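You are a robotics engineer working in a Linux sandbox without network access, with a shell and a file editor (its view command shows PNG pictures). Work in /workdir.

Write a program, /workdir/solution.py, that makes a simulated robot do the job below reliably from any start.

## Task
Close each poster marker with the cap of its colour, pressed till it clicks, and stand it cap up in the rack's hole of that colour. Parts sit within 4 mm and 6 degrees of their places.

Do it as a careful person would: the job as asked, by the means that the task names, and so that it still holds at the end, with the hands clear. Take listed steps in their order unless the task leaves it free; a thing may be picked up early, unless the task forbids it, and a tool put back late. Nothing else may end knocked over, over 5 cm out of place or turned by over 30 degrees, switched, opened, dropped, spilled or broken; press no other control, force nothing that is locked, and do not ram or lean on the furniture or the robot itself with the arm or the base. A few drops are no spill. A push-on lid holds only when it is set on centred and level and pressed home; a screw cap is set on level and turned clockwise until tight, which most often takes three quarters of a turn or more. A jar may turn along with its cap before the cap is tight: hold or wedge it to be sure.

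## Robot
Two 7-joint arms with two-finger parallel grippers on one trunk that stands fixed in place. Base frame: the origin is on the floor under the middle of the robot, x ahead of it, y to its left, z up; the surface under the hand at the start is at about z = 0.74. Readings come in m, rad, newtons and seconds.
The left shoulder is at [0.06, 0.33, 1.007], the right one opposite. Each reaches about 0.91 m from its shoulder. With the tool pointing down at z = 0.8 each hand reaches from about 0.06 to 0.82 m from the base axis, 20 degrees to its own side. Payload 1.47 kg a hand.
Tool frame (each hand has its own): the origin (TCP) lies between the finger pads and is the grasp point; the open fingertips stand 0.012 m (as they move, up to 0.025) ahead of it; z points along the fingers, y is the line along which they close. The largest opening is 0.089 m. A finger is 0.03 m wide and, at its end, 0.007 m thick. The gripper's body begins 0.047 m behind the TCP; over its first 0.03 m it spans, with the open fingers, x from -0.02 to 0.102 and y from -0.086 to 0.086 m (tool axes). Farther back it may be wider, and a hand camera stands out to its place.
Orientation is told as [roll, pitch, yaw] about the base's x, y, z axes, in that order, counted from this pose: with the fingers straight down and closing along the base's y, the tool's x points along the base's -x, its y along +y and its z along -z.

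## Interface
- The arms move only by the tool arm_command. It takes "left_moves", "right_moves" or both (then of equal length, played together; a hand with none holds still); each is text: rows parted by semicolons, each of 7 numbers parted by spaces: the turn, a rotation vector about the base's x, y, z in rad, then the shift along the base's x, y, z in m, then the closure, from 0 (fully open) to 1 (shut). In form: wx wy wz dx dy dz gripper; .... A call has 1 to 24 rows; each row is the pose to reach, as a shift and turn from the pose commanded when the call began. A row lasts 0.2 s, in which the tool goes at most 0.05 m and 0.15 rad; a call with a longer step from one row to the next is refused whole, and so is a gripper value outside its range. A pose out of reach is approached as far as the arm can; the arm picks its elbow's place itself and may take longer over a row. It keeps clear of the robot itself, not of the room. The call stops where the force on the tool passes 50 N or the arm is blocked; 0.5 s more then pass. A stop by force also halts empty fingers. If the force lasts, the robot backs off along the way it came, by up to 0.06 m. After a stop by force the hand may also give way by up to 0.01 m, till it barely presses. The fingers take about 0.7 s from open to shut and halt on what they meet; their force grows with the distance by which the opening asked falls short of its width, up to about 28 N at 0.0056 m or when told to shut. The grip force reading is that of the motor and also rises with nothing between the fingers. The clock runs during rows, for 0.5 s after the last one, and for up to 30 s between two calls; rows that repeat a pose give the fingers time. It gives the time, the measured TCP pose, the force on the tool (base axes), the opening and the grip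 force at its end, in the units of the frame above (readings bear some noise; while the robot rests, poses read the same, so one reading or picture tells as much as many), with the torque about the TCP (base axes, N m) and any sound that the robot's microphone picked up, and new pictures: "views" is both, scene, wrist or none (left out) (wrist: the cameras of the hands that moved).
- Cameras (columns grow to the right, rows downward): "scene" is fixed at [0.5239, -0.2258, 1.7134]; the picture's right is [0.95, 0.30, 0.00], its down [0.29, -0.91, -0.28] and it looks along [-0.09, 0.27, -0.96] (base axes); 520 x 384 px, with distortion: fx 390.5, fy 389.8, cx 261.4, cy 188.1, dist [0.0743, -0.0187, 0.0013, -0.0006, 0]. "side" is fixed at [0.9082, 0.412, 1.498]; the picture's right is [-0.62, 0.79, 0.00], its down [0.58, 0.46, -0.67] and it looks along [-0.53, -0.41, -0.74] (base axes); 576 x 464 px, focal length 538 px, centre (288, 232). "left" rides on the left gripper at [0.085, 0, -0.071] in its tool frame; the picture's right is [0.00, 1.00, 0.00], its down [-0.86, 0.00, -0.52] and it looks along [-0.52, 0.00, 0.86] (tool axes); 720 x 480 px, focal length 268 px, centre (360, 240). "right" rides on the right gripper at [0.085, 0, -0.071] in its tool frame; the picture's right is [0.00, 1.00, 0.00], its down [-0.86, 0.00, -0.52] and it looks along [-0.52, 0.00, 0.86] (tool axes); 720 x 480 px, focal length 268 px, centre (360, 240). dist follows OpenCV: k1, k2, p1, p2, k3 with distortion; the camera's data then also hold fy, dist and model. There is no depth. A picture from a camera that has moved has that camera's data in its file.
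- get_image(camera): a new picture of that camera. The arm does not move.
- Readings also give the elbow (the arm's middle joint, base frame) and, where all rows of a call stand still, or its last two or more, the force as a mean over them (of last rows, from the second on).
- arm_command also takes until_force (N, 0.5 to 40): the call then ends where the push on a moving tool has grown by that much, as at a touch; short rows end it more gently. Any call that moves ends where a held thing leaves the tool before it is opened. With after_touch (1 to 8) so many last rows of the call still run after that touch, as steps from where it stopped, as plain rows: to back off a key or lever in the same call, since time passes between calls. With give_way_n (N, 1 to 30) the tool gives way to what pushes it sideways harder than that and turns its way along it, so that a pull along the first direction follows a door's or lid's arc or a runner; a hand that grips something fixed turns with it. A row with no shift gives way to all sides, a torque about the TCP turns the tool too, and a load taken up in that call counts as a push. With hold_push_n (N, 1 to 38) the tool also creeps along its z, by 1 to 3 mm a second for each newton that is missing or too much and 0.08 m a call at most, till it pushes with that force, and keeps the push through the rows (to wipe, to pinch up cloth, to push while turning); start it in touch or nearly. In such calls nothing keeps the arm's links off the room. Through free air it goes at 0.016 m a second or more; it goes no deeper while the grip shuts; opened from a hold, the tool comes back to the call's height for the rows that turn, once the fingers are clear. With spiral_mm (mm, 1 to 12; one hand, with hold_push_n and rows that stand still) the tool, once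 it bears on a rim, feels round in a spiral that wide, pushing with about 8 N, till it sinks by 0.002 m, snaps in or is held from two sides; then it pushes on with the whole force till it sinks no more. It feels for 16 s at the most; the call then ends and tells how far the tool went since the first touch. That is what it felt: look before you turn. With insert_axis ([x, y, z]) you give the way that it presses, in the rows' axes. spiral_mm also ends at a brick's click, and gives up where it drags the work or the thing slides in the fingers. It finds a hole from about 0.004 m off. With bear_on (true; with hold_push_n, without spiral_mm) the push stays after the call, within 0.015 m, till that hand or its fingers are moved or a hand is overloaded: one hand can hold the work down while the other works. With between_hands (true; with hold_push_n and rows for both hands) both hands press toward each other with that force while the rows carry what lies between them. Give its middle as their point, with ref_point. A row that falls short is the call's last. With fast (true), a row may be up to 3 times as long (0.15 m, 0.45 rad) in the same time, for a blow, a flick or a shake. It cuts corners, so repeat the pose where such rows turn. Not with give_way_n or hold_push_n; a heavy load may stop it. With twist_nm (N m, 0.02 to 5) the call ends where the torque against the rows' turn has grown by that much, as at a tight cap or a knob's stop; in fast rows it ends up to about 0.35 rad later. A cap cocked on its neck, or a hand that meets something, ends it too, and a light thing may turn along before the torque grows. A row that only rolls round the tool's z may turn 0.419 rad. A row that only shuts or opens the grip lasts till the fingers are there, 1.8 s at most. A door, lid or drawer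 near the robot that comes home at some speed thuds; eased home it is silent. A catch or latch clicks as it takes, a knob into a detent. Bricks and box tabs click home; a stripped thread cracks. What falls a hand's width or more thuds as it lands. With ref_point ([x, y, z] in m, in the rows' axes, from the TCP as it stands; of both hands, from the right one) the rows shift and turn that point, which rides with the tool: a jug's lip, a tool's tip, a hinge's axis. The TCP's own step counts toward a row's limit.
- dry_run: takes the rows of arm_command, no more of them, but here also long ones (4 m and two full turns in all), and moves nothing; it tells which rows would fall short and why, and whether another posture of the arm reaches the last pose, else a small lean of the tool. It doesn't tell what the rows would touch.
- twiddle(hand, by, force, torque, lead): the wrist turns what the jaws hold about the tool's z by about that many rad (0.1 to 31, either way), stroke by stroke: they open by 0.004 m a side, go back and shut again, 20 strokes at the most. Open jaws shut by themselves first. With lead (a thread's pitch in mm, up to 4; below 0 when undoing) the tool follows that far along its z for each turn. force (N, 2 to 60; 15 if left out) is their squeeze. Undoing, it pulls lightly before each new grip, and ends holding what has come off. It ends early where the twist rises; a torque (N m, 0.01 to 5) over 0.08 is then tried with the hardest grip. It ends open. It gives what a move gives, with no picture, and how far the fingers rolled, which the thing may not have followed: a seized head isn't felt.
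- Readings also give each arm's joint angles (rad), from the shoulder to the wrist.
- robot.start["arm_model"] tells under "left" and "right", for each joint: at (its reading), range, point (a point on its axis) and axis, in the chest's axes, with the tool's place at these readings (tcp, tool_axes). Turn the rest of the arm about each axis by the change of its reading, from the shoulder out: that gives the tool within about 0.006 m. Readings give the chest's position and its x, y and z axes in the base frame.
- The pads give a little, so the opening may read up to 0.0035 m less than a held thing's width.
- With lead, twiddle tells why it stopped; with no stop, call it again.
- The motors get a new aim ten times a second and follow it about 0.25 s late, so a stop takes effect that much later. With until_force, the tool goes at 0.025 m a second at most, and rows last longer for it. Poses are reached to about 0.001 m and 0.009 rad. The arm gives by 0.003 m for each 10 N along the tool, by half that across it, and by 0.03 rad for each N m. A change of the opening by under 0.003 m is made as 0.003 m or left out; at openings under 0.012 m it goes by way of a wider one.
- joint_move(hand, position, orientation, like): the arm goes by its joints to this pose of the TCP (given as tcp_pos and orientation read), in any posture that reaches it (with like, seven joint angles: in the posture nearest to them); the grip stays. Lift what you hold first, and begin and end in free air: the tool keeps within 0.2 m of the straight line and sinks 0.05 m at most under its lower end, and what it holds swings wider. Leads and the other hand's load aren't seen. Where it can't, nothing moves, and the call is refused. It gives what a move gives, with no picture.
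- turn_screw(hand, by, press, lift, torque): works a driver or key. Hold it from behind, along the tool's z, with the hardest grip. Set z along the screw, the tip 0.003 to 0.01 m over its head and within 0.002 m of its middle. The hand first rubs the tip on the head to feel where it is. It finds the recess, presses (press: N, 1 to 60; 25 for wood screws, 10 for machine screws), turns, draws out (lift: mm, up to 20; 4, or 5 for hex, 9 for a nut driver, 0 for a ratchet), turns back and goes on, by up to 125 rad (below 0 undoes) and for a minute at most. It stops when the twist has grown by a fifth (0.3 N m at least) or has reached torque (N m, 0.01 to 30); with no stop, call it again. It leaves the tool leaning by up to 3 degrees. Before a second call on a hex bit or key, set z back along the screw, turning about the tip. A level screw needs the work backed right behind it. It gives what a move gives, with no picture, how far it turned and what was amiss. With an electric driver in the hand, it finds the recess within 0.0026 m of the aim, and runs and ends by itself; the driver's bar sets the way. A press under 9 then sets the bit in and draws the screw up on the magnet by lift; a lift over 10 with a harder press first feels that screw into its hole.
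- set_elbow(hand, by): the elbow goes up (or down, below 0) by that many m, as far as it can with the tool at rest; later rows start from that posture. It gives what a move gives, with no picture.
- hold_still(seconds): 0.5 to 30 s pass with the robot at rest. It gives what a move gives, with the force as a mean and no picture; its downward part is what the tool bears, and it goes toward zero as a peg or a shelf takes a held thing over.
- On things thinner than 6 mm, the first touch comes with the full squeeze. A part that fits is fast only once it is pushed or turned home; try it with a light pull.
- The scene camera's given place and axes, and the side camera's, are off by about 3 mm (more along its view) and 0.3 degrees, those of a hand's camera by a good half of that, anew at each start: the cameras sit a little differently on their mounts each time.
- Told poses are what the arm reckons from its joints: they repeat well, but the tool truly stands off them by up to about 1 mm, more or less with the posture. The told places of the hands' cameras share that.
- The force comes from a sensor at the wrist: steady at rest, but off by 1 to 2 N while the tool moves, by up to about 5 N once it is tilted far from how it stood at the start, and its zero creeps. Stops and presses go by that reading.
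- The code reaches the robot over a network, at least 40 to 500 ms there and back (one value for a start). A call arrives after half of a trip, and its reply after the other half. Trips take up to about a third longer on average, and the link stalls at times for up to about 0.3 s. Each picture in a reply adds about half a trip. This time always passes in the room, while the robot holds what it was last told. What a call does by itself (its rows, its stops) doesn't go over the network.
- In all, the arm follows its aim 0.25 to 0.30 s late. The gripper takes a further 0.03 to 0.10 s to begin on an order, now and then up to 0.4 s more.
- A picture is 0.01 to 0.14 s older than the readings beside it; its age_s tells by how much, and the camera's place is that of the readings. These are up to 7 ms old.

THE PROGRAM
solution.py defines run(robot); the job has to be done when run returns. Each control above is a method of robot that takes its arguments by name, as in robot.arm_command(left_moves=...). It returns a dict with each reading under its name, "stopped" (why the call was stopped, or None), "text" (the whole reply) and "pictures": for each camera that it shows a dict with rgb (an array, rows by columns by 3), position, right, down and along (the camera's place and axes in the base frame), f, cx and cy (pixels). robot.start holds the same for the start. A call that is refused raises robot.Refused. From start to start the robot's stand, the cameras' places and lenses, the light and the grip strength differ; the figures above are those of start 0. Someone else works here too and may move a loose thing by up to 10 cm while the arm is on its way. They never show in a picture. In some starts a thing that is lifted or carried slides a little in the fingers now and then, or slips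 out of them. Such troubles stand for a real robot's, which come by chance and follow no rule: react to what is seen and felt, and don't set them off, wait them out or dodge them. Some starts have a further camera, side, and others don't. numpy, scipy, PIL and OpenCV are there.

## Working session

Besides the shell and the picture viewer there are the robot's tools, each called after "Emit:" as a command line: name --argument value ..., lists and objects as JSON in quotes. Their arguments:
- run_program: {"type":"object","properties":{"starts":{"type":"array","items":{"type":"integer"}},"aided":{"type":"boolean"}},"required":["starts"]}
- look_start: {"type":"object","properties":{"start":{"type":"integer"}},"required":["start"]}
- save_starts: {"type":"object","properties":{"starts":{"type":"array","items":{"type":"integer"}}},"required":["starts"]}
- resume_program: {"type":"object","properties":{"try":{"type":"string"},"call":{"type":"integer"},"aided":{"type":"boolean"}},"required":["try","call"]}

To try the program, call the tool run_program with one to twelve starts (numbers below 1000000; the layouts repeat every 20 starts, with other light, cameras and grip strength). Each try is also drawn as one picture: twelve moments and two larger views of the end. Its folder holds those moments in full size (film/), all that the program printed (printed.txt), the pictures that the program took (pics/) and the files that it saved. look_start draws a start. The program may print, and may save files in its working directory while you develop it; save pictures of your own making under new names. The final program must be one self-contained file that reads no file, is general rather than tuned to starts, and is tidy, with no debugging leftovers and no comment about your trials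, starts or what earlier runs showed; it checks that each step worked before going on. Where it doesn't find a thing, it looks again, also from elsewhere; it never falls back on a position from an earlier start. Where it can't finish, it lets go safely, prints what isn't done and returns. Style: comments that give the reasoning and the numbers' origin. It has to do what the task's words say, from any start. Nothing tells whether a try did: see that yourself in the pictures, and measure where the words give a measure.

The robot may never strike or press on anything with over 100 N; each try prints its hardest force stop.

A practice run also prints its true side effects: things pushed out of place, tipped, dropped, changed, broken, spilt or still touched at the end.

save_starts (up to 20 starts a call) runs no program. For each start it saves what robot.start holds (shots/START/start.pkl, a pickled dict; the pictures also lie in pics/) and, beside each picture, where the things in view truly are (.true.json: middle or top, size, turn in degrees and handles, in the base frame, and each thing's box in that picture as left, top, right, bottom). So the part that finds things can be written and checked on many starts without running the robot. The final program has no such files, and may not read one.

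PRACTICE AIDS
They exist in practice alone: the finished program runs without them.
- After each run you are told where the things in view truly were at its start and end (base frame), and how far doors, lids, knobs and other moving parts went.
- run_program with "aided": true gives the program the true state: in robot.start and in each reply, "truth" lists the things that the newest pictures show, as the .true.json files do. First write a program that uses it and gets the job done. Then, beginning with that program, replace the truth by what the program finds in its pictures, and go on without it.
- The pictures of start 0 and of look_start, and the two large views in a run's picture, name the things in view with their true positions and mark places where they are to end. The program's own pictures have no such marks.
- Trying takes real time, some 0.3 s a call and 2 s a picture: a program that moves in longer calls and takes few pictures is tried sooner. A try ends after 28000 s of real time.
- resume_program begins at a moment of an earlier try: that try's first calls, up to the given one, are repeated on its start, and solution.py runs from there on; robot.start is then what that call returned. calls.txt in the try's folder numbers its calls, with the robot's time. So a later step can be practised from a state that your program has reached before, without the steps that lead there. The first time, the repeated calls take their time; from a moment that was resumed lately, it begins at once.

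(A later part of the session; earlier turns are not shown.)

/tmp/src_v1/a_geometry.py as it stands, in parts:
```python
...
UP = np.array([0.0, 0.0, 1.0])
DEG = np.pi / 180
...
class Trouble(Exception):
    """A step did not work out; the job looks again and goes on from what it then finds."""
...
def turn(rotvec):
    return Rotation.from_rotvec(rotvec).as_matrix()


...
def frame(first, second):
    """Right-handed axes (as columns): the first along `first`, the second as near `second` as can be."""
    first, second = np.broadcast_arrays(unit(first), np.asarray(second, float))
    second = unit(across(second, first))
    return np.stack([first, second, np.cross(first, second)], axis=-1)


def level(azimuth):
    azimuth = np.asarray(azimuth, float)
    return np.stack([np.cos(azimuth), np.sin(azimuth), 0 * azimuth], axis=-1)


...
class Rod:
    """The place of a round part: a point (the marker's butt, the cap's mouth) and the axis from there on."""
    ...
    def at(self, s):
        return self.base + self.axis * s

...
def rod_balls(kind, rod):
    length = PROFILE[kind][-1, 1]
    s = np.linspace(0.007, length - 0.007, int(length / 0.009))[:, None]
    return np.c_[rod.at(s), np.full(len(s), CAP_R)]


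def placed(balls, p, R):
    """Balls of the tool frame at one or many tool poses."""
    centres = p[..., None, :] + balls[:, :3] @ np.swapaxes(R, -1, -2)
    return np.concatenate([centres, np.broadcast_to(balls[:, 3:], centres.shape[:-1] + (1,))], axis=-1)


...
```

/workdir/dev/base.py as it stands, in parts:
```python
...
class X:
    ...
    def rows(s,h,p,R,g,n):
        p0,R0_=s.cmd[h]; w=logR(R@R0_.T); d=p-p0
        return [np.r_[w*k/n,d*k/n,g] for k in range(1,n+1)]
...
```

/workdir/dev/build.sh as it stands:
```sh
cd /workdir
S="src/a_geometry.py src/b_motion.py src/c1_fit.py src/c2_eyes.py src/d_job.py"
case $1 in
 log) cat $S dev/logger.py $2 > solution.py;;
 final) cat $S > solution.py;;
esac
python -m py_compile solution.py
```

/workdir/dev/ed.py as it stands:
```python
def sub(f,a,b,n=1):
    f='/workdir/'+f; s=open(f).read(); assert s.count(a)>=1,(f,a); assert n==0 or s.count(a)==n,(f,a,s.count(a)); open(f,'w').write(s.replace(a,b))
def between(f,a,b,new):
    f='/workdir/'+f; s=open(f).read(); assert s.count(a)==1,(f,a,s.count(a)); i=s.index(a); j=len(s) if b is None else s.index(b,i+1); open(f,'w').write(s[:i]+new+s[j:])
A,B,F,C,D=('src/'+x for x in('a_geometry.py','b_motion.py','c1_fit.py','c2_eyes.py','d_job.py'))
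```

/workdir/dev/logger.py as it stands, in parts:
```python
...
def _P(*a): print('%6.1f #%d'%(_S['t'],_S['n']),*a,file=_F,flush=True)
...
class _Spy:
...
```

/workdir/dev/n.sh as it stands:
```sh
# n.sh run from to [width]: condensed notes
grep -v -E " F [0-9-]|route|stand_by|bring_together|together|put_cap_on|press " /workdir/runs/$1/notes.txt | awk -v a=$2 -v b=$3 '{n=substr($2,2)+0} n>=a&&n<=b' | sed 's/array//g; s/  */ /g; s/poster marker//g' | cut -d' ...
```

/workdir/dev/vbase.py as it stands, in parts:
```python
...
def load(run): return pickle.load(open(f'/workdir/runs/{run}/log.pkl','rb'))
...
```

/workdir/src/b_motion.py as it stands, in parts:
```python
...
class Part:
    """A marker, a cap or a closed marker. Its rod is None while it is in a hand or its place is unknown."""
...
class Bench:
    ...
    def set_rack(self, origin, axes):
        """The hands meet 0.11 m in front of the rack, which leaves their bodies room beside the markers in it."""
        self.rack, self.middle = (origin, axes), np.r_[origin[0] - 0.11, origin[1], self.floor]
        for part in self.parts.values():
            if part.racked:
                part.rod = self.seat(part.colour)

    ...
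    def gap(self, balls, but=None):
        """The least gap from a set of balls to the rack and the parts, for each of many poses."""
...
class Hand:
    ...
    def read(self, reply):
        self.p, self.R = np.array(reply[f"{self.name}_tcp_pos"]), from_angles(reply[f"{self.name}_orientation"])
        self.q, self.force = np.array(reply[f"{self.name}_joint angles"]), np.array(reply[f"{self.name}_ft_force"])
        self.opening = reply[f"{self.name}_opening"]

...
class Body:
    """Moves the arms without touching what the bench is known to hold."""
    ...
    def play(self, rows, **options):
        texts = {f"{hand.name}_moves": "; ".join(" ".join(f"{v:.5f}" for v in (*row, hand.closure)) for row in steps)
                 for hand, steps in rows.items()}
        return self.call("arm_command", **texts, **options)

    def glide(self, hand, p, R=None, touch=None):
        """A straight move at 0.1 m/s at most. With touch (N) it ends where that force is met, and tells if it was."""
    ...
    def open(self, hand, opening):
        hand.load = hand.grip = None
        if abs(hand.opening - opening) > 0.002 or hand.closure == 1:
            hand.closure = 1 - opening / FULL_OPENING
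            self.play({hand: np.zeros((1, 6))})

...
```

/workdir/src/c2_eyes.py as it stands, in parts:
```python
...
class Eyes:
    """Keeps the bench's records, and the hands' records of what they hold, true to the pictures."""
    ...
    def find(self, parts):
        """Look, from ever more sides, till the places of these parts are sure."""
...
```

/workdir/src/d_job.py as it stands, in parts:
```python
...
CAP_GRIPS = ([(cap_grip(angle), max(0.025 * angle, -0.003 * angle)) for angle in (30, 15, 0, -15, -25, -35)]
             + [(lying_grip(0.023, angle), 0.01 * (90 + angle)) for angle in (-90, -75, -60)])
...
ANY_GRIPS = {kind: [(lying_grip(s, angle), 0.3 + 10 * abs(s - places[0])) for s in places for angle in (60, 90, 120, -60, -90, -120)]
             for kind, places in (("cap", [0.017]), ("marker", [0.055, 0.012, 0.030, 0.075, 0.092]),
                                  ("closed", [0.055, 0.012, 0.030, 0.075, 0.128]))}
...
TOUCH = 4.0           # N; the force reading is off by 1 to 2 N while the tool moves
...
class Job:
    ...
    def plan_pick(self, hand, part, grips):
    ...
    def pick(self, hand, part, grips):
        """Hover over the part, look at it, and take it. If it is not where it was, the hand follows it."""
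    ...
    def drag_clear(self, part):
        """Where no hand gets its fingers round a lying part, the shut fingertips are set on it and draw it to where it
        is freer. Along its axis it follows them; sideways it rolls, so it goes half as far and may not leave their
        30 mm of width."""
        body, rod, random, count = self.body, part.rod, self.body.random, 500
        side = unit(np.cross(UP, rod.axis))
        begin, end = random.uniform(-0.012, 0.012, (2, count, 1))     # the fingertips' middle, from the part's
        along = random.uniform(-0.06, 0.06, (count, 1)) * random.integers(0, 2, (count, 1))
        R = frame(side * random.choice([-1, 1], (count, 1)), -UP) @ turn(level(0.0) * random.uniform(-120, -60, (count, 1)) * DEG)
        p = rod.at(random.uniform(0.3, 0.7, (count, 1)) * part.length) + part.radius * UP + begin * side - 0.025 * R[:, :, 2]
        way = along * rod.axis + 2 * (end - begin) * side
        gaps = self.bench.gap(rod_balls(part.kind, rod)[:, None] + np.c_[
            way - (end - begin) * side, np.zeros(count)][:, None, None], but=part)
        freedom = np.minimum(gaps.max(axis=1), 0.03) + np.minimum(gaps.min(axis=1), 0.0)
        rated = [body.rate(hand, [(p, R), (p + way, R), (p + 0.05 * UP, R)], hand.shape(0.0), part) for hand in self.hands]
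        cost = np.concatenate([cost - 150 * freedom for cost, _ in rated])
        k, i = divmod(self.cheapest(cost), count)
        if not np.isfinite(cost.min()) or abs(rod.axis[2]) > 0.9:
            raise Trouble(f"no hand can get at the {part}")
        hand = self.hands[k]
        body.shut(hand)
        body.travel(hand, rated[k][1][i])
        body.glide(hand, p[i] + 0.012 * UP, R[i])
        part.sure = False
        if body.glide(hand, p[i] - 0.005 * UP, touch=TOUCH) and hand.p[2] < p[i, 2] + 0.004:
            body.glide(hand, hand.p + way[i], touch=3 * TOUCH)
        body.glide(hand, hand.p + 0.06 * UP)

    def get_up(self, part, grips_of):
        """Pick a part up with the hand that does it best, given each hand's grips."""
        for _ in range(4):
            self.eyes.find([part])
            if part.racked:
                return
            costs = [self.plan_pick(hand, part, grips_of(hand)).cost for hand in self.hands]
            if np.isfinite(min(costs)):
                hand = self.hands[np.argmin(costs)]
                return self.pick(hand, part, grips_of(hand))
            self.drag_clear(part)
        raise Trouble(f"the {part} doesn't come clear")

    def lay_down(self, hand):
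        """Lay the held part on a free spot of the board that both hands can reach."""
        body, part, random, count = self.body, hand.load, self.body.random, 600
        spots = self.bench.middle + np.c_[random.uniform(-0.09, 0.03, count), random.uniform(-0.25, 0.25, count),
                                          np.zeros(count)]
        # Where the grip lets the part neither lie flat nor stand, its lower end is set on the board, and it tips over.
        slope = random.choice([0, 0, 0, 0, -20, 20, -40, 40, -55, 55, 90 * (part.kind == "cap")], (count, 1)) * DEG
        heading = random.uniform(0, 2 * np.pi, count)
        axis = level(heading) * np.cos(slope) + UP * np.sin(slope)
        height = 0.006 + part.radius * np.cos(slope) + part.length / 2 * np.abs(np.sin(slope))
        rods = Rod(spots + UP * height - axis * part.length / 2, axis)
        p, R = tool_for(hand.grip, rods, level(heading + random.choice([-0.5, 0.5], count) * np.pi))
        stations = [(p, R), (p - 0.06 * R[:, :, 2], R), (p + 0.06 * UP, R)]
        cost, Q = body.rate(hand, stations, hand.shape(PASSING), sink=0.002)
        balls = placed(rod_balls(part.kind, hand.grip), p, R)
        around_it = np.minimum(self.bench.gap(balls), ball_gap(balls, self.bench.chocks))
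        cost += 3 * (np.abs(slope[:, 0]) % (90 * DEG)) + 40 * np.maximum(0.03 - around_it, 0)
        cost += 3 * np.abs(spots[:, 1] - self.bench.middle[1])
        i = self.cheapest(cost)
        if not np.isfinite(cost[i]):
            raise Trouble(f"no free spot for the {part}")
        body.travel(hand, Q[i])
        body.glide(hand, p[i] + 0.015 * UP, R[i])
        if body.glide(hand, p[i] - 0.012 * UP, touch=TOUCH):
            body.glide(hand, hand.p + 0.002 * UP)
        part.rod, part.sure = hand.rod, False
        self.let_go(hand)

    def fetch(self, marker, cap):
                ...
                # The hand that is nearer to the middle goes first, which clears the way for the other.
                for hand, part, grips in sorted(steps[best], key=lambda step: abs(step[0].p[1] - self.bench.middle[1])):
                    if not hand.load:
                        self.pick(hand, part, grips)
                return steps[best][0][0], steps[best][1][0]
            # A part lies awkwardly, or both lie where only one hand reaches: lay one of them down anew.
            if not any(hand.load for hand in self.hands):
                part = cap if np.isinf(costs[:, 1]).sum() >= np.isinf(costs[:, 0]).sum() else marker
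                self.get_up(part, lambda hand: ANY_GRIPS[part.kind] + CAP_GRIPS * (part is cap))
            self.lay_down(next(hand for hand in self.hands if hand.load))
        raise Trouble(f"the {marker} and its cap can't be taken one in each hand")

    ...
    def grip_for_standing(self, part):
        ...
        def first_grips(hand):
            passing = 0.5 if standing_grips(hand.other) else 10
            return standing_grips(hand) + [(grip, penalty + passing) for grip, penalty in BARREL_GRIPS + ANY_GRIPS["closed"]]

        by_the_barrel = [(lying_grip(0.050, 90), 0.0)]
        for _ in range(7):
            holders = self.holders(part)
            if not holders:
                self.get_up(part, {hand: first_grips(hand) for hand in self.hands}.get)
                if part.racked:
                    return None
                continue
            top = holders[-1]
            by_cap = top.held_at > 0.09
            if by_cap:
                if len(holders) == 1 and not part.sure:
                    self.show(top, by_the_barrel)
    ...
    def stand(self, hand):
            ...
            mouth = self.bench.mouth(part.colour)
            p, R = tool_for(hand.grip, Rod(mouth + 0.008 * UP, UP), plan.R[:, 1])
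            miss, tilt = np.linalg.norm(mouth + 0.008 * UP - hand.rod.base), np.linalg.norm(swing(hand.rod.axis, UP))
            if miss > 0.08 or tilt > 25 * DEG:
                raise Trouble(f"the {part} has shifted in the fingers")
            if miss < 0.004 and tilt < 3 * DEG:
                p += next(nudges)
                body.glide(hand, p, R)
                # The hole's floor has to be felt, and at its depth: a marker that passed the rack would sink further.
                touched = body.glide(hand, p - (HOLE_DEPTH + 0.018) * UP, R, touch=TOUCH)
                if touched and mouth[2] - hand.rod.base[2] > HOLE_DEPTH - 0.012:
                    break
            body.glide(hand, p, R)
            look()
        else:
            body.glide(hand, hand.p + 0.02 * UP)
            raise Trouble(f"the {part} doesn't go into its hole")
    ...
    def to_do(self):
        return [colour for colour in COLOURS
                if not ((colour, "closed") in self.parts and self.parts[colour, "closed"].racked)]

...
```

```bash
cd /workdir && python - <<'E'
exec(open('/workdir/dev/ed.py').read())
sub(D,'''        R = frame(side * random.choice([-1, 1], (count, 1)), -UP) @ turn(level(0.0) * random.uniform(-120, -60, (count, 1)) * DEG)
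        p = rod.at(random.uniform(0.3, 0.7, (count, 1)) * part.length) + part.radius * UP + begin * side - 0.025 * R[:, :, 2]
        way = along * rod.axis + 2 * (end - begin) * side
        gaps = self.bench.gap(rod_balls(part.kind, rod)[:, None] + np.c_[
            way - (end - begin) * side, np.zeros(count)][:, None, None], but=part)
''','''        facing = side * random.choice([-1, 1], (count, 1))
        R = frame(facing, np.cross(facing, UP))
        p = rod.at(random.uniform(0.3, 0.7, (count, 1)) * part.length) + begin * side + (part.radius + 0.025) * UP
        shift, way = (along * rod.axis + times * (end - begin) * side for times in (1, 2))
        gaps = self.bench.gap(placed(rod_balls(part.kind, rod), shift, np.eye(3))[:, :, None], but=part)
''')
between(D,"    def get_up(self","    def lay_down(",'''    def get_up(self, part, grips):
        """Pick a part up with the hand that does it best; `grips` has a list for each hand."""
        for _ in range(4):
            self.eyes.find([part])
            if part.racked:
                return
            costs = {hand: self.plan_pick(hand, part, grips[hand]).cost for hand in self.hands}
            hand = min(costs, key=costs.get)
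            if np.isfinite(costs[hand]):
                return self.pick(hand, part, grips[hand])
            self.drag_clear(part)
        raise Trouble(f"the {part} doesn't come clear")

''')
sub(D,"self.get_up(part, lambda hand: ANY_GRIPS[part.kind] + CAP_GRIPS * (part is cap))","self.get_up(part, dict.fromkeys(self.hands, ANY_GRIPS[part.kind] + CAP_GRIPS * (part is cap)))")
sub(D,"for hand in self.hands}.get)","for hand in self.hands})")
sub(D,"# The hole's floor has to be felt, and at its depth: a marker that passed the rack would sink further.","# The hole's floor has to be felt, and at about its depth.")
E
cat > dev/x_resume.py <<'E'

# ======== development only: take up the state of an earlier try
_d=_pk.load(open('/workdir/runs/RUN/log.pkl','rb')); _e=min(_d['log'],key=lambda e:abs(e['n']-CALL))
_si=_Spy.__init__
def _si2(s,r):
    _si(s,r); s.start={**_d['start'],**_e['reading'],**r.start}
_Spy.__init__=_si2
def _sv(s):
    b=s.bench; b.parts.clear(); b.order=['black','purple','blue','green','yellow','orange','red']; b.floor=_e['floor']; s.mounts=_e['mounts']; b.chocks=np.zeros((1,4))
    for k,(rod,racked) in _e['parts'].items():
        p=b.parts[k]=Part(*k); p.rod=Rod(*rod) if rod else None; p.racked=racked; p.fast=k[1]=='closed'; p.sure=k[1]!='closed'
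    b.set_rack(*_e['rack'])
    for h in s.body.hands:
        if h.name in _e['held']: c,k,g=_e['held'][h.name]; h.load=b.parts[c,k]; h.grip=Rod(*g); h.closure=1.
Eyes.survey=_sv
E
cat > dev/res.sh <<'E'
sed "s/RUN/$1/; s/CALL/$2/" /workdir/dev/x_resume.py > /tmp/x_res.py; [ -n "$3" ] && cat $3 >> /tmp/x_res.py; sh /workdir/dev/build.sh log /tmp/x_res.py
E
tail -5 runs/014_start24/calls.txt | cut -c1-150; tail -22 runs/014_start24/notes.txt | cut -c1-150; python - <<'E'
import pickle
d=pickle.load(open('/workdir/runs/014_start24/log.pkl','rb'))['log']; print([(e['n'],e['camera'],e['tag']) for e in d[-5:]])
E
```

```text
1109 1768.9 s get_image
1110 1769.6 s get_image
1111 1769.9 s get_image
1112 1770.2 s get_image
1113 1772.4 s joint_move
1709.3 #1071         F 3.1 lat 1.7 hold -2.0 2.5 pos 1010.0 931.1 click
1710.5 #1072         F 2.3 lat 2.4 hold -1.7 2.1 pos 1010.4 931.5 click
1710.5 #1074         <measure_held> l d[ 0.6 -0.4 -2.5] 0.9° err [-0.6 -0.5  0.2] | r d[ 1.5  0.1 -0.3] 0.3° err [-0.6 -0.5  0.2] [N2 0.67/0.48] lcl 0
1714.6 #1076   hand_over right
1714.6 #1076    bring_together right left
1714.6 #1076         route left True 4
1728.0 #1081       together [ 0.592 -0.095  0.845] [0.428 0.177 0.886] [ 0.223  0.471 -0.131  2.262  1.943  1.059 -2.389] [ 0.979  0.326 -0.356  1.988
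1728.0 #1083         <measure_held> r d[-0.6 -0.   0. ] 0.1° err [-0.1 -0.6 -0.4] [N2 0.66/0.62] lcl 0.74/0.54 rcl 0.64/0.82
1736.9 #1088   stand left
1736.9 #1088    stand_by right
1736.9 #1088         route right True 3
1742.0 #1091    stand_by right
1744.3 #1092         route left True 3
1754.3 #1098         <measure_held> l d[ 0.6 -0.7  0.1] 0.4° err [-0.7 -0.9 -0.3] rack [-0.6 -0.5 -0.3] [N1 0.58/0.72] [F1 0.54/0.83] lcl 0.58/0.72 lR
1756.6 #1100         <measure_held> l d[0.8 0.3 0.5] 0.3° err [-0.9 -0.1 -0.9] [N1 0.51/0.81] [F1 0.49/0.91] lcl 0.51/0.81 lRK 0.28/0.37
1761.3 #1102         TOUCH True left 4.6 F [0.  0.5 0.1]
1765.3 #1106         <check_racked> [True] lcl 0.50/0.77
1765.3 #1106  check_all
1768.7 #1112         <check_racked> [True, True, True, True, True] lcl 0.60/0.68 lcl 0.56/0.68 lcl 0.55/0.68 lcl 0.56/0.70 lcl 0.37/0.70 scl 0.41/0.76
1768.7 #1112  stand_by left
1772.4 #1113  stand_by right
1772.4 #1113 END cpu 238 {'red': 12, 'orange': 1, 'yellow': 12, 'green': 1, 'blue': 1, 'purple': 1, 'black': 9}
[(1106, 'left', 'finish/stand'), (1109, 'left', 'check_all'), (1110, 'scene', 'check_all/check_racked'), (1111, 'left', 'check_all/check_racked'), (1112, 'right', 'check_all/check_racked')]
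```

```bash
cd /workdir && sh dev/res.sh 014_start24 1112
```

```text
(no output)
```

Emit:
resume_program --try "runs/014_start24" --call 1112 --aided true

```text
start 24: the program ran to its end; ended at 1942 s after 105 calls; force stops 0; side effects: none; picture: runs/016_start24/film.png
truly, at the start (base frame, m): red poster marker middle [0.544, -0.319, 0.757], turned 90.0 degrees; orange poster marker middle [0.544, 0.156, 0.757], turned 90.0 degrees; yellow poster marker middle [0.544, -0.219, 0.757], turned 90.0 degrees; green poster marker middle [0.544, 0.248, 0.757], turned 90.0 degrees; blue poster marker middle [0.544, 0.11, 0.757], turned 90.0 degrees; purple poster marker middle [0.526, -0.269, 0.757], turned 90.0 degrees; black poster marker middle [0.526, 0.202, 0.757], turned 90.0 degrees; red poster marker cap middle [0.49, -0.014, 0.766], turned 90.0 degrees; orange poster marker cap middle [0.545, -0.122, 0.766], turned 90.0 degrees; yellow poster marker cap middle [0.545, 0.022, 0.766], turned 90.0 degrees; green poster marker cap middle [0.49, -0.086, 0.766], turned 90.0 degrees; blue poster marker cap middle [0.49, -0.158, 0.766], turned 90.0 degrees; purple poster marker cap middle [0.49, 0.058, 0.766], turned 90.0 degrees; black poster marker cap middle [0.545, -0.05, 0.766], turned 90.0 degrees; marker work board middle [0.59, -0.05, 0.746], turned -90.0 degrees; marker rack middle [0.678, -0.05, 0.772], turned -90.0 degrees
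truly, at the end (base frame, m): red poster marker middle [0.683, 0.064, 0.825], turned 24.0 degrees; orange poster marker middle [0.684, 0.026, 0.825], turned -10.0 degrees; yellow poster marker middle [0.684, -0.011, 0.825], turned -4.0 degrees; green poster marker middle [0.684, -0.05, 0.825], turned 173.0 degrees; blue poster marker middle [0.685, -0.088, 0.825], turned 170.0 degrees; purple poster marker middle [0.685, -0.126, 0.825], turned 12.0 degrees; black poster marker middle [0.684, -0.164, 0.825], turned 11.0 degrees; red poster marker cap middle [0.683, 0.064, 0.882], turned -56.0 degrees; orange poster marker cap middle [0.684, 0.026, 0.882], turned -67.0 degrees; yellow poster marker cap middle [0.684, -0.011, 0.882], turned -119.0 degrees; green poster marker cap middle [0.684, -0.05, 0.882], turned -24.0 degrees; blue poster marker cap middle [0.685, -0.088, 0.882], turned 111.0 degrees; purple poster marker cap middle [0.685, -0.126, 0.882], turned 23.0 degrees; black poster marker cap middle [0.684, -0.164, 0.882], turned -158.0 degrees
All markers are closed and stand in the rack.
```

```bash
cd /workdir && ls runs | tail -3 && sh dev/n.sh 016_start24 0 3000 200 | head -70
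```

```text
015_start29
015_start30
016_start24
#0 finish yellow
#7 <examine> yellow closed marker err [-0.5 -0.9 1. ] [0.441 0.898 0.011] truth [152.0, 90] lcl 0.32/0.34 lcl 0.17/0.56
#7 <find> lcl 0.32/0.34 lcl 0.17/0.56
#7 pick left yellow closed marker
#11 <update> yellow closed marker err [-0.7 -0.9 1.5] lcl 0.97/1.00
#15 picked at 55.0 ang 90 open 0.0157 q [ 0.674 0.291 -0.14 2.091 0.028 0.768 1.609]
#15 hand_over left
#15 show left
#22 <measure_held> l d[-0.5 0.2 -1.6] 0.3° err [ 0.3 0.1 -0.7] [N2 0.82/0.65] lcl 0.83/0.83 rcl 0.91/0.57
#27 stand right
#33 <measure_held> r d[-0.1 -0.5 -0.7] 0.6° err [-1.2 -0.7 0.6] rack [ 1.3 -0.6 0.3] [N1 0.72/0.67] rcl 0.80/0.57 rRK 0.88/0.54
#35 <measure_held> r d[-0.4 0.5 -1.1] 0.4° err [-1.1 -0.9 1.2] rack [-0.2 0.7 0.1] [N1 0.76/0.88] rcl 0.83/0.78 rRK 0.82/0.72
#37 TOUCH True left 11.1 F [-0.5 -0.2 0.6]
#41 <check_racked> [True] rcl 0.79/0.68
#41 finish red
#52 <examine> red closed marker err [-1.7 0.3 1.6] [ 0.055 0.998 -0. ] truth [177.0, 90] lcl 0.22/0.55 lcl 0.07/0.53
#52 <find> lcl 0.22/0.55 lcl 0.07/0.53
#52 pick left red closed marker
#59 <update> red closed marker err [-0.4 0.2 1.6] lcl 0.85/0.81
#64 picked at 123.3 ang -35 open 0.0176 q [ 0.066 0.705 -0.106 1.623 1.121 1.251 -2.279]
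#64 show left
#79 <measure_held> l d[-0. 0. 0.6] 0.2° err [-0.2 -0.4 0.2] [N2 0.89/0.61] lcl 0.91/0.82 rcl 0.92/0.61
#79 <measure_held> l d[-2. 0.2 7.3] 0.6° err [-0.2 -0.4 0.2] [N2 0.89/0.61] lcl 0.91/0.82 rcl 0.92/0.61
#79 stand left
#82 <measure_held> l d[ 0.2 -0.6 0.1] 0.5° err [-0.4 0.3 0.1] rack [ 0.6 0.7 -0.2] [N1 0.85/0.92] lcl 0.88/0.82 lRK 0.59/0.46
#84 <measure_held> l d[-0.4 0.2 -0.5] 0.2° err [-0.8 1.1 0.7] rack [-0.3 0. -0.2] [N1 0.82/0.92] lcl 0.84/0.83 lRK 0.62/0.64
#86 TOUCH True left 10.4 F [ 0.6 -0.7 0.3]
#90 <check_racked> [True] lcl 0.77/0.68
#90 check_all
#103 <check_racked> [True, True, True, True, True, True, True] lcl 0.65/0.68 lcl 0.68/0.68 lcl 0.59/0.68 lcl 0.63/0.68 lcl 0.62/0.68 lcl 0.61/0.68 lcl 0.48/0.68 scl 0.37/0.66 lcl 0.53/0.68
#105 END cpu 16 {'red': 0, 'orange': 0, 'yellow': 0, 'green': 0, 'blue': 0, 'purple': 0, 'black': 0}
```

```bash
cd /workdir && cat > dev/x_drag.py <<'E'
_gu=Job.get_up
def _gu2(s,part,grips):
    for _ in range(3):
        s.eyes.find([part]); _P('BEFORE DRAG',part.rod.at(.064),part.rod.axis); s.drag_clear(part)
    return _gu(s,part,grips)
Job.get_up=_gu2
_g3=Body.glide
def _g4(self,hand,p,*a,**k):
    p0=hand.p; r=_g3(self,hand,p,*a,**k)
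    if _S['tag'] and _S['tag'][-1]=='drag_clear': _P('   glide',np.round(1e3*(p-p0)),'went',np.round(1e3*(hand.p-p0)),r,hand.force)
    return r
Body.glide=_g4
E
sh dev/res.sh 014_start24 1112 dev/x_drag.py
```

```text
(no output)
```

Emit:
resume_program --try "runs/014_start24" --call 1112 --aided true

```text
start 24: the program ran to its end; ended at 2179 s after 233 calls; force stops 0; side effects: none; picture: runs/017_start24/film.png
truly, at the start (base frame, m): red poster marker middle [0.544, -0.319, 0.757], turned 90.0 degrees; orange poster marker middle [0.544, 0.156, 0.757], turned 90.0 degrees; yellow poster marker middle [0.544, -0.219, 0.757], turned 90.0 degrees; green poster marker middle [0.544, 0.248, 0.757], turned 90.0 degrees; blue poster marker middle [0.544, 0.11, 0.757], turned 90.0 degrees; purple poster marker middle [0.526, -0.269, 0.757], turned 90.0 degrees; black poster marker middle [0.526, 0.202, 0.757], turned 90.0 degrees; red poster marker cap middle [0.49, -0.014, 0.766], turned 90.0 degrees; orange poster marker cap middle [0.545, -0.122, 0.766], turned 90.0 degrees; yellow poster marker cap middle [0.545, 0.022, 0.766], turned 90.0 degrees; green poster marker cap middle [0.49, -0.086, 0.766], turned 90.0 degrees; blue poster marker cap middle [0.49, -0.158, 0.766], turned 90.0 degrees; purple poster marker cap middle [0.49, 0.058, 0.766], turned 90.0 degrees; black poster marker cap middle [0.545, -0.05, 0.766], turned 90.0 degrees; marker work board middle [0.59, -0.05, 0.746], turned -90.0 degrees; marker rack middle [0.678, -0.05, 0.772], turned -90.0 degrees
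truly, at the end (base frame, m): red poster marker middle [0.684, 0.064, 0.825], turned -13.0 degrees; orange poster marker middle [0.684, 0.026, 0.825], turned -10.0 degrees; yellow poster marker middle [0.684, -0.012, 0.825], turned 54.0 degrees; green poster marker middle [0.684, -0.05, 0.825], turned 173.0 degrees; blue poster marker middle [0.685, -0.088, 0.825], turned 170.0 degrees; purple poster marker middle [0.685, -0.126, 0.825], turned 12.0 degrees; black poster marker middle [0.684, -0.165, 0.825], turned 11.0 degrees; red poster marker cap middle [0.684, 0.064, 0.882], turned -93.0 degrees; orange poster marker cap middle [0.684, 0.026, 0.882], turned -67.0 degrees; yellow poster marker cap middle [0.684, -0.012, 0.882], turned -60.0 degrees; green poster marker cap middle [0.684, -0.05, 0.882], turned -24.0 degrees; blue poster marker cap middle [0.685, -0.088, 0.882], turned 111.0 degrees; purple poster marker cap middle [0.685, -0.126, 0.882], turned 23.0 degrees; black poster marker cap middle [0.684, -0.165, 0.882], turned -158.0 degrees
Setback: the yellow closed marker slipped out of the fingers.
All markers are closed and stand in the rack.
```

```bash
cd /workdir && sh dev/n.sh 017_start24 0 3000 150 | grep -v -E "find|MOVED.*cap|measure_held" | head -90
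```

```text
#0 finish yellow
#7 <examine> yellow closed marker err [-1. -0.9 1.4] [0.437 0.9 0. ] truth [152.0, 90] lcl 0.33/0.34 lcl 0.16/0.57
#7 BEFORE DRAG [0.495 0.083 0.758] [0.437 0.9 0. ]
#7 drag_clear yellow closed marker
#10 glide [ 1. -0. -38.] went [ 1. -0. -38.] False [0.7 0.4 0.3]
#11 glide [ -0. 0. -17.] went [ 1. -1. -14.] True [0.1 0.3 0.9]
#12 glide [-40. 19. 0.] went [-40. 19. -0.] False [ 0.6 0.7 -0.1]
#13 glide [ 0. 0. 60.] went [ 0. 0. 60.] False [0.4 0.4 0. ]
#19 <examine> yellow closed marker err [-1. -1. 1.3] [0.432 0.902 0. ] truth [153.0, 90] lcl 0.19/0.57 lcl 0.16/0.56
#19 BEFORE DRAG [0.496 0.083 0.758] [0.432 0.902 0. ]
#19 drag_clear yellow closed marker
#22 glide [ 0. -0. -38.] went [ -0. -1. -39.] False [0.3 1.1 0.4]
#23 glide [ 0. 1. -16.] went [ 1. 1. -13.] False [0. 0.6 3.9]
#24 glide [ 0. 0. 60.] went [-1. 1. 58.] False [0.9 0.5 0.2]
#30 <examine> yellow closed marker err [-1.3 -1.2 1.3] [0.433 0.902 0. ] truth [153.0, 90] lcl 0.19/0.58 lcl 0.17/0.56
#30 BEFORE DRAG [0.496 0.083 0.758] [0.433 0.902 0. ]
#30 drag_clear yellow closed marker
#33 glide [ 0. 0. -38.] went [ 1. 1. -38.] False [ 0.5 0.5 -0.1]
#34 glide [ -0. -0. -17.] went [ -0. -0. -14.] True [0.2 0.7 1. ]
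#35 glide [-0. 0. 0.] went [-1. 1. 0.] False [0.6 0.6 0.3]
#36 glide [ 0. 0. 60.] went [ 0. -1. 60.] False [0.5 0.6 0.1]
#42 <examine> yellow closed marker err [-1.3 -0.9 1.3] [0.436 0.9 0. ] truth [153.0, 90] lcl 0.17/0.55 lcl 0.16/0.56
#42 pick left yellow closed marker
#46 <update> yellow closed marker err [-1.3 -1.2 1.3] lcl 0.95/1.00
#51 picked at 55.0 ang 90 open 0.0157 q [ 0.672 0.283 -0.141 2.087 0.051 0.775 1.6 ]
#51 hand_over left
#51 show left
#54 joint_move heard thud stopped stopped (left hand): the held thing left the tool; the commanded pose is now the measured one
#54 TROUBLE the yellow closed marker slipped out of the fingers
#54 finish yellow
#60 <examine> yellow closed marker err [-2. -0.2 1.4] [0.998 0.068 0. ] truth [95.0, 90] lcl 0.09/0.68 lcl 0.09/0.68
#60 PLACE yellow closed marker (([0.425, 0.028, 0.796]), ([ 0.955, -0.087, -0.282])) -> (([0.464, 0.004, 0.758]), ([0.998, 0.068, 0. ])) err [-2. -0.2
#60 PLACE yellow closed marker (([0.425, 0.028, 0.796]), ([ 0.955, -0.087, -0.282])) -> (([0.464, 0.004, 0.758]), ([0.998, 0.068, 0. ])) err [-2. -0.2
#60 BEFORE DRAG [0.528 0.009 0.758] [0.998 0.068 0. ]
#60 drag_clear yellow closed marker
#63 glide [ 0. 0. -38.] went [ -0. 0. -38.] False [0.6 0.5 0.1]
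#64 glide [ 0. -0. -17.] went [ 0. -0. -15.] True [0.8 0.4 1. ]
#65 glide [-1. 17. 0.] went [-2. 17. -0.] False [0.4 0.1 0.5]
#66 glide [ 0. 0. 60.] went [ 1. -0. 60.] False [0.8 0.4 0.1]
#72 <examine> yellow closed marker err [-1.6 0.1 1.3] [ 0.998 0.067 -0. ] truth [95.0, 90] lcl 0.11/0.68 lcl 0.08/0.68
#72 BEFORE DRAG [0.528 0.009 0.758] [ 0.998 0.067 -0. ]
#72 drag_clear yellow closed marker
#75 glide [ -0. 0. -37.] went [ -1. 0. -37.] False [0.5 0.7 0.3]
#76 glide [ 1. -0. -17.] went [ 1. -1. -15.] True [0.6 0.4 1. ]
#77 glide [-2. 35. 0.] went [-2. 35. 0.] False [0.8 1. 0.3]
#78 glide [ 0. 0. 60.] went [-0. 0. 60.] False [0.3 0.3 0.2]
#84 <examine> yellow closed marker err [-1.3 -0.3 1.3] [ 0.998 0.069 -0. ] truth [95.0, 90] lcl 0.15/0.66 lcl 0.09/0.68
#84 BEFORE DRAG [0.529 0.009 0.758] [ 0.998 0.069 -0. ]
#84 drag_clear yellow closed marker
#87 glide [ 0. 0. -38.] went [ 0. 1. -39.] False [0.3 0.7 0.3]
#88 glide [ 0. -1. -16.] went [ 0. -2. -13.] True [0.3 0.8 0.9]
#89 glide [-1. 19. 0.] went [-1. 20. 0.] False [0.1 0.4 0.7]
#90 glide [ 0. 0. 60.] went [ 0. -0. 60.] False [0.2 0.8 0.5]
#96 <examine> yellow closed marker err [-1.4 -0. 1.5] [ 0.997 0.071 -0.003] truth [95.0, 90] lcl 0.11/0.68 lcl 0.09/0.68
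#96 pick left yellow closed marker
#100 <update> yellow closed marker err [-1. -0.6 0.9] lcl 0.95/1.00
#105 picked at 55.0 ang 90 open 0.0157 q [ 0.682 0.443 -0.079 1.847 0.038 0.84 0.663]
#105 hand_over left
#105 show left
#117 stand right
#125 TOUCH True left 10.8 F [-0.3 0.1 1. ]
#129 <check_racked> [True] rcl 0.80/0.68
#129 finish red
#139 <examine> red closed marker err [-1. -0.8 0.5] [ 0.058 0.998 -0.01 ] truth [177.0, 90] lcl 0.26/0.68 lcl 0.04/0.51
#139 BEFORE DRAG [0.635 0.08 0.758] [ 0.058 0.998 -0.01 ]
#139 drag_clear red closed marker
#144 glide [ -0. 1. -38.] went [ -0. 2. -39.] False [0.3 0.5 0.4]
#145 glide [ 0. -1. -17.] went [ -0. -2. -13.] True [0.5 0.9 0.7]
#146 MOVED red  [0.636, 0.081, 0.757] -> [0.63, 0.082, 0.757] 177.0 89
#146 glide [-10. 1. 0.] went [-11. 1. -0.] False [-0.1 0.3 -0.1]
#147 glide [ 0. 0. 60.] went [ 1. 0. 59.] False [0.2 0.2 0.4]
#155 <examine> red closed marker err [-1. -0.7 1.4] [0.052 0.999 0. ] truth [177.0, 90] lcl 0.12/0.51 lcl 0.09/0.56
#155 BEFORE DRAG [0.629 0.081 0.758] [0.052 0.999 0. ]
#155 drag_clear red closed marker
#160 glide [ -0. 0. -37.] went [ 0. -0. -36.] False [0.2 0.8 0.2]
#161 glide [ -0. 0. -18.] went [ 1. 0. -15.] True [0.4 0.7 0.6]
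#162 MOVED red  [0.631, 0.082, 0.757] -> [0.633, 0.088, 0.758] 176.0 90
#162 glide [17. 33. 0.] went [17. 33. 1.] False [ 0.3 -0.6 2.8]
#163 glide [ 0. 0. 60.] went [-1. 0. 59.] False [0.2 0.5 0.2]
#171 <examine> red closed marker err [-1.8 -1. 1.4] [ 0.062 0.998 -0. ] truth [176.0, 90] lcl 0.12/0.52 lcl 0.07/0.69
#171 BEFORE DRAG [0.631 0.087 0.758] [ 0.062 0.998 -0. ]
#171 drag_clear red closed marker
#176 glide [ -0. 0. -38.] went [ -1. 0. -39.] False [0.4 0.3 0. ]
#177 glide [ 1. -0. -17.] went [ 1. -1. -13.] True [0.1 0.4 0.5]
#178 glide [ 3. -0. 0.] went [ 3. 0. -0.] False [0.5 0.5 0.1]
#179 glide [ 0. 0. 60.] went [-0. -0. 60.] False [0.2 0.6 0.2]
#187 <examine> red closed marker err [-0.3 -0.8 0.2] [ 0.073 0.997 -0.019] truth [176.0, 90] lcl 0.15/0.52 lcl 0.09/0.56
#187 pick left red closed marker
#193 <update> red closed marker err [ 0.6 -0.6 0.5] lcl 0.82/0.89
#198 picked at 123.3 ang -35 open 0.0176 q [ 0.072 0.695 -0.126 1.635 1.11 1.264 -2.283]
```

```bash
cd /workdir && python - <<'E'
exec(open('/workdir/dev/ed.py').read())
sub(D,"        freedom = np.minimum(gaps.max(axis=1), 0.03) + np.minimum(gaps.min(axis=1), 0.0)\n","        freedom = np.minimum(gaps, 0.04).mean(axis=1) + np.minimum(gaps.min(axis=1), 0.0)\n")
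sub(D,'''        if body.glide(hand, p[i] - 0.005 * UP, touch=TOUCH) and hand.p[2] < p[i, 2] + 0.004:
            body.glide(hand, hand.p + way[i], touch=3 * TOUCH)
''','''        body.glide(hand, p[i] - 0.005 * UP, touch=TOUCH)
        if hand.p[2] < p[i, 2] + 0.005:     # the first rows stand still while the push builds up
            body.play({hand: np.outer(np.maximum(np.arange(-5, 19), 0) / 18, np.r_[0, 0, 0, way[i]])}, hold_push_n=TOUCH)
''')
E
cat > dev/x_drag.py <<'E'
_gu=Job.get_up
def _gu2(s,part,grips):
    for _ in range(3):
        s.eyes.find([part]); _P('BEFORE DRAG',part.rod.at(.064),part.rod.axis); s.drag_clear(part)
    return _gu(s,part,grips)
Job.get_up=_gu2
_g3=Body.play
def _g4(self,rows,**k):
    hand=list(rows)[0]; p0=hand.p; r=_g3(self,rows,**k)
    if 'hold_push_n' in k: _P('   drag',np.round(1e3*rows[hand][-1][3:]),'went',np.round(1e3*(hand.p-p0)),r['stopped'],hand.force)
    return r
Body.play=_g4
Job.next_colour=lambda s:'red' if 'red' in s.to_do() and s.failures['red']<3 else None
E
sh dev/res.sh 014_start24 1112 dev/x_drag.py
```

```text
(no output)
```

Emit:
resume_program --try "runs/014_start24" --call 1112 --aided true

```text
start 24: the program ran to its end; ended at 1953 s after 99 calls; force stops 0; side effects: none; picture: runs/018_start24/film.png
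truly, at the start (base frame, m): red poster marker middle [0.544, -0.319, 0.757], turned 90.0 degrees; orange poster marker middle [0.544, 0.156, 0.757], turned 90.0 degrees; yellow poster marker middle [0.544, -0.219, 0.757], turned 90.0 degrees; green poster marker middle [0.544, 0.248, 0.757], turned 90.0 degrees; blue poster marker middle [0.544, 0.11, 0.757], turned 90.0 degrees; purple poster marker middle [0.526, -0.269, 0.757], turned 90.0 degrees; black poster marker middle [0.526, 0.202, 0.757], turned 90.0 degrees; red poster marker cap middle [0.49, -0.014, 0.766], turned 90.0 degrees; orange poster marker cap middle [0.545, -0.122, 0.766], turned 90.0 degrees; yellow poster marker cap middle [0.545, 0.022, 0.766], turned 90.0 degrees; green poster marker cap middle [0.49, -0.086, 0.766], turned 90.0 degrees; blue poster marker cap middle [0.49, -0.158, 0.766], turned 90.0 degrees; purple poster marker cap middle [0.49, 0.058, 0.766], turned 90.0 degrees; black poster marker cap middle [0.545, -0.05, 0.766], turned 90.0 degrees; marker work board middle [0.59, -0.05, 0.746], turned -90.0 degrees; marker rack middle [0.678, -0.05, 0.772], turned -90.0 degrees
truly, at the end (base frame, m): red poster marker middle [0.684, 0.065, 0.825], turned 154.0 degrees; orange poster marker middle [0.684, 0.026, 0.825], turned -10.0 degrees; yellow poster marker middle [0.496, 0.084, 0.757], turned 152.0 degrees; green poster marker middle [0.684, -0.05, 0.825], turned 173.0 degrees; blue poster marker middle [0.685, -0.088, 0.825], turned 170.0 degrees; purple poster marker middle [0.685, -0.126, 0.825], turned 12.0 degrees; black poster marker middle [0.684, -0.164, 0.825], turned 11.0 degrees; red poster marker cap middle [0.684, 0.065, 0.882], turned 74.0 degrees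; orange poster marker cap middle [0.684, 0.026, 0.882], turned -67.0 degrees; yellow poster marker cap middle [0.523, 0.134, 0.758], turned -27.0 degrees; green poster marker cap middle [0.684, -0.05, 0.882], turned -24.0 degrees; blue poster marker cap middle [0.685, -0.088, 0.882], turned 111.0 degrees; purple poster marker cap middle [0.685, -0.126, 0.882], turned 23.0 degrees; black poster marker cap middle [0.684, -0.164, 0.882], turned -158.0 degrees
Not done: yellow.
```

```bash
cd /workdir && sh dev/n.sh 018_start24 0 3000 150 | grep -v -E "find|MOVED.*cap|measure_held" | head -50
```

```text
#0 finish red
#11 <examine> red closed marker err [-1.6 -0.5 1.4] [0.055 0.998 0. ] truth [177.0, 90] lcl 0.22/0.50 lcl 0.13/0.54
#11 BEFORE DRAG [0.634 0.081 0.758] [0.055 0.998 0. ]
#11 drag_clear red closed marker
#18 MOVED red  [0.636, 0.081, 0.757] -> [0.616, 0.127, 0.757] -2.0 90
#18 drag [-38. 48. 0.] went [-38. 47. 0.] None [-0.2 -1.3 3.3]
#27 <examine> red closed marker err [-1.3 -1.5 1.4] [0.054 0.999 0. ] truth [-3.0, 90] lcl 0.18/0.50 lcl 0.11/0.56
#27 PLACE red closed marker (([0.631, 0.017, 0.758]), ([0.055, 0.998, 0. ])) -> (([0.609, 0.063, 0.758]), ([0.054, 0.999, 0. ])) err [-1.3 -1.5 1.4]
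#27 PLACE red closed marker (([0.631, 0.017, 0.758]), ([0.055, 0.998, 0. ])) -> (([0.609, 0.063, 0.758]), ([0.054, 0.999, 0. ])) err [-1.3 -1.5 1.4]
#27 BEFORE DRAG [0.613 0.126 0.758] [0.054 0.999 0. ]
#27 drag_clear red closed marker
#34 MOVED red  [0.614, 0.128, 0.757] -> [0.6, 0.153, 0.757] -3.0 90
#34 drag [-28. 30. 0.] went [-29. 27. 0.] None [ 0.8 -1.2 4. ]
#40 <examine> red closed marker err [-1.2 -1.1 1.3] [ 0.051 0.999 -0. ] truth [-3.0, 90] lcl 0.22/0.17 lcl 0.07/0.68
#40 PLACE red closed marker (([0.609, 0.063, 0.758]), ([0.054, 0.999, 0. ])) -> (([0.595, 0.09 , 0.758]), ([ 0.051, 0.999, -0. ])) err [-1.2 -1.1 1.3]
#40 PLACE red closed marker (([0.609, 0.063, 0.758]), ([0.054, 0.999, 0. ])) -> (([0.595, 0.09 , 0.758]), ([ 0.051, 0.999, -0. ])) err [-1.2 -1.1 1.3]
#40 BEFORE DRAG [0.599 0.154 0.758] [ 0.051 0.999 -0. ]
#40 drag_clear red closed marker
#47 drag [-2. 0. 0.] went [ 0. 0. -0.] None [0.6 0.8 3.3]
#53 <examine> red closed marker err [-0.9 -1.1 1.3] [ 0.048 0.999 -0. ] truth [-3.0, 90] lcl 0.23/0.03 lcl 0.17/0.62
#53 pick left red closed marker
#59 <update> red closed marker err [-0.5 -1.6 1.3] lcl 0.94/1.00
#64 picked at 55.0 ang 90 open 0.016 q [ 0.473 0.485 -0.164 1.773 0.096 0.894 1.791]
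#64 hand_over left
#64 show left
#78 stand right
#89 TOUCH True left 10.7 F [-0.5 -0.5 1.1]
#93 <check_racked> [True] rcl 0.72/0.68
#93 check_all
#97 <check_racked> [True, True, True, True, True, True] lcl 0.68/0.68 lcl 0.64/0.68 lcl 0.68/0.68 lcl 0.61/0.68 lcl 0.62/0.68 lcl 0.54/0.68
#99 END cpu 16 {'red': 0, 'orange': 0, 'yellow': 0, 'green': 0, 'blue': 0, 'purple': 0, 'black': 0}
```

```bash
cd /workdir; ls; ls dev src runs; cat dev/build.sh; wc -l src/*.py
```

```text
__pycache__
a.png
all.txt
b.png
dev
pics
runs
shots
solution.py
src
start0
dev:
base.py
build.sh
crop.py
cstat.py
e1.py
e2.py
e3.py
e4.py
e5.py
e6.py
e7.py
e8.py
ed.py
fake.py
jbase.py
kin.py
logger.py
mont.py
n.sh
rect.py
res.sh
show.py
stat2.py
stub.py
t_amb.py
t_blk.py
t_cam.py
t_dim.py
t_ev.py
t_geo.py
t_held.py
t_loc.py
t_meet.py
t_mouth.py
t_ref.py
t_show.py
t_slide.py
t_st.py
t_stand.py
t_start.py
t_state.py
t_up.py
vbase.py
x_drag.py
x_drop.py
x_resume.py

runs:
002_start0
003_start0
004_start0
005_start0
006_start0
007_start1
007_start2
007_start3
007_start4
007_start5
007_start6
007_start7
007_start8
008_start7
009_start0
010_start0
010_start1
011_start1
012_start2
012_start3
012_start4
012_start5
013_start21
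013_start22
014_start23
014_start24
015_start25
015_start26
015_start27
015_start28
015_start29
015_start30
016_start24
017_start24
018_start24

src:
a_geometry.py
b_motion.py
c1_fit.py
c2_eyes.py
d_job.py
cd /workdir
S="src/a_geometry.py src/b_motion.py src/c1_fit.py src/c2_eyes.py src/d_job.py"
case $1 in
 log) cat $S dev/logger.py $2 > solution.py;;
 final) cat $S > solution.py;;
esac
python -m py_compile solution.py
   281 src/a_geometry.py
   263 src/b_motion.py
   353 src/c1_fit.py
   375 src/c2_eyes.py
   586 src/d_job.py
  1858 total
```

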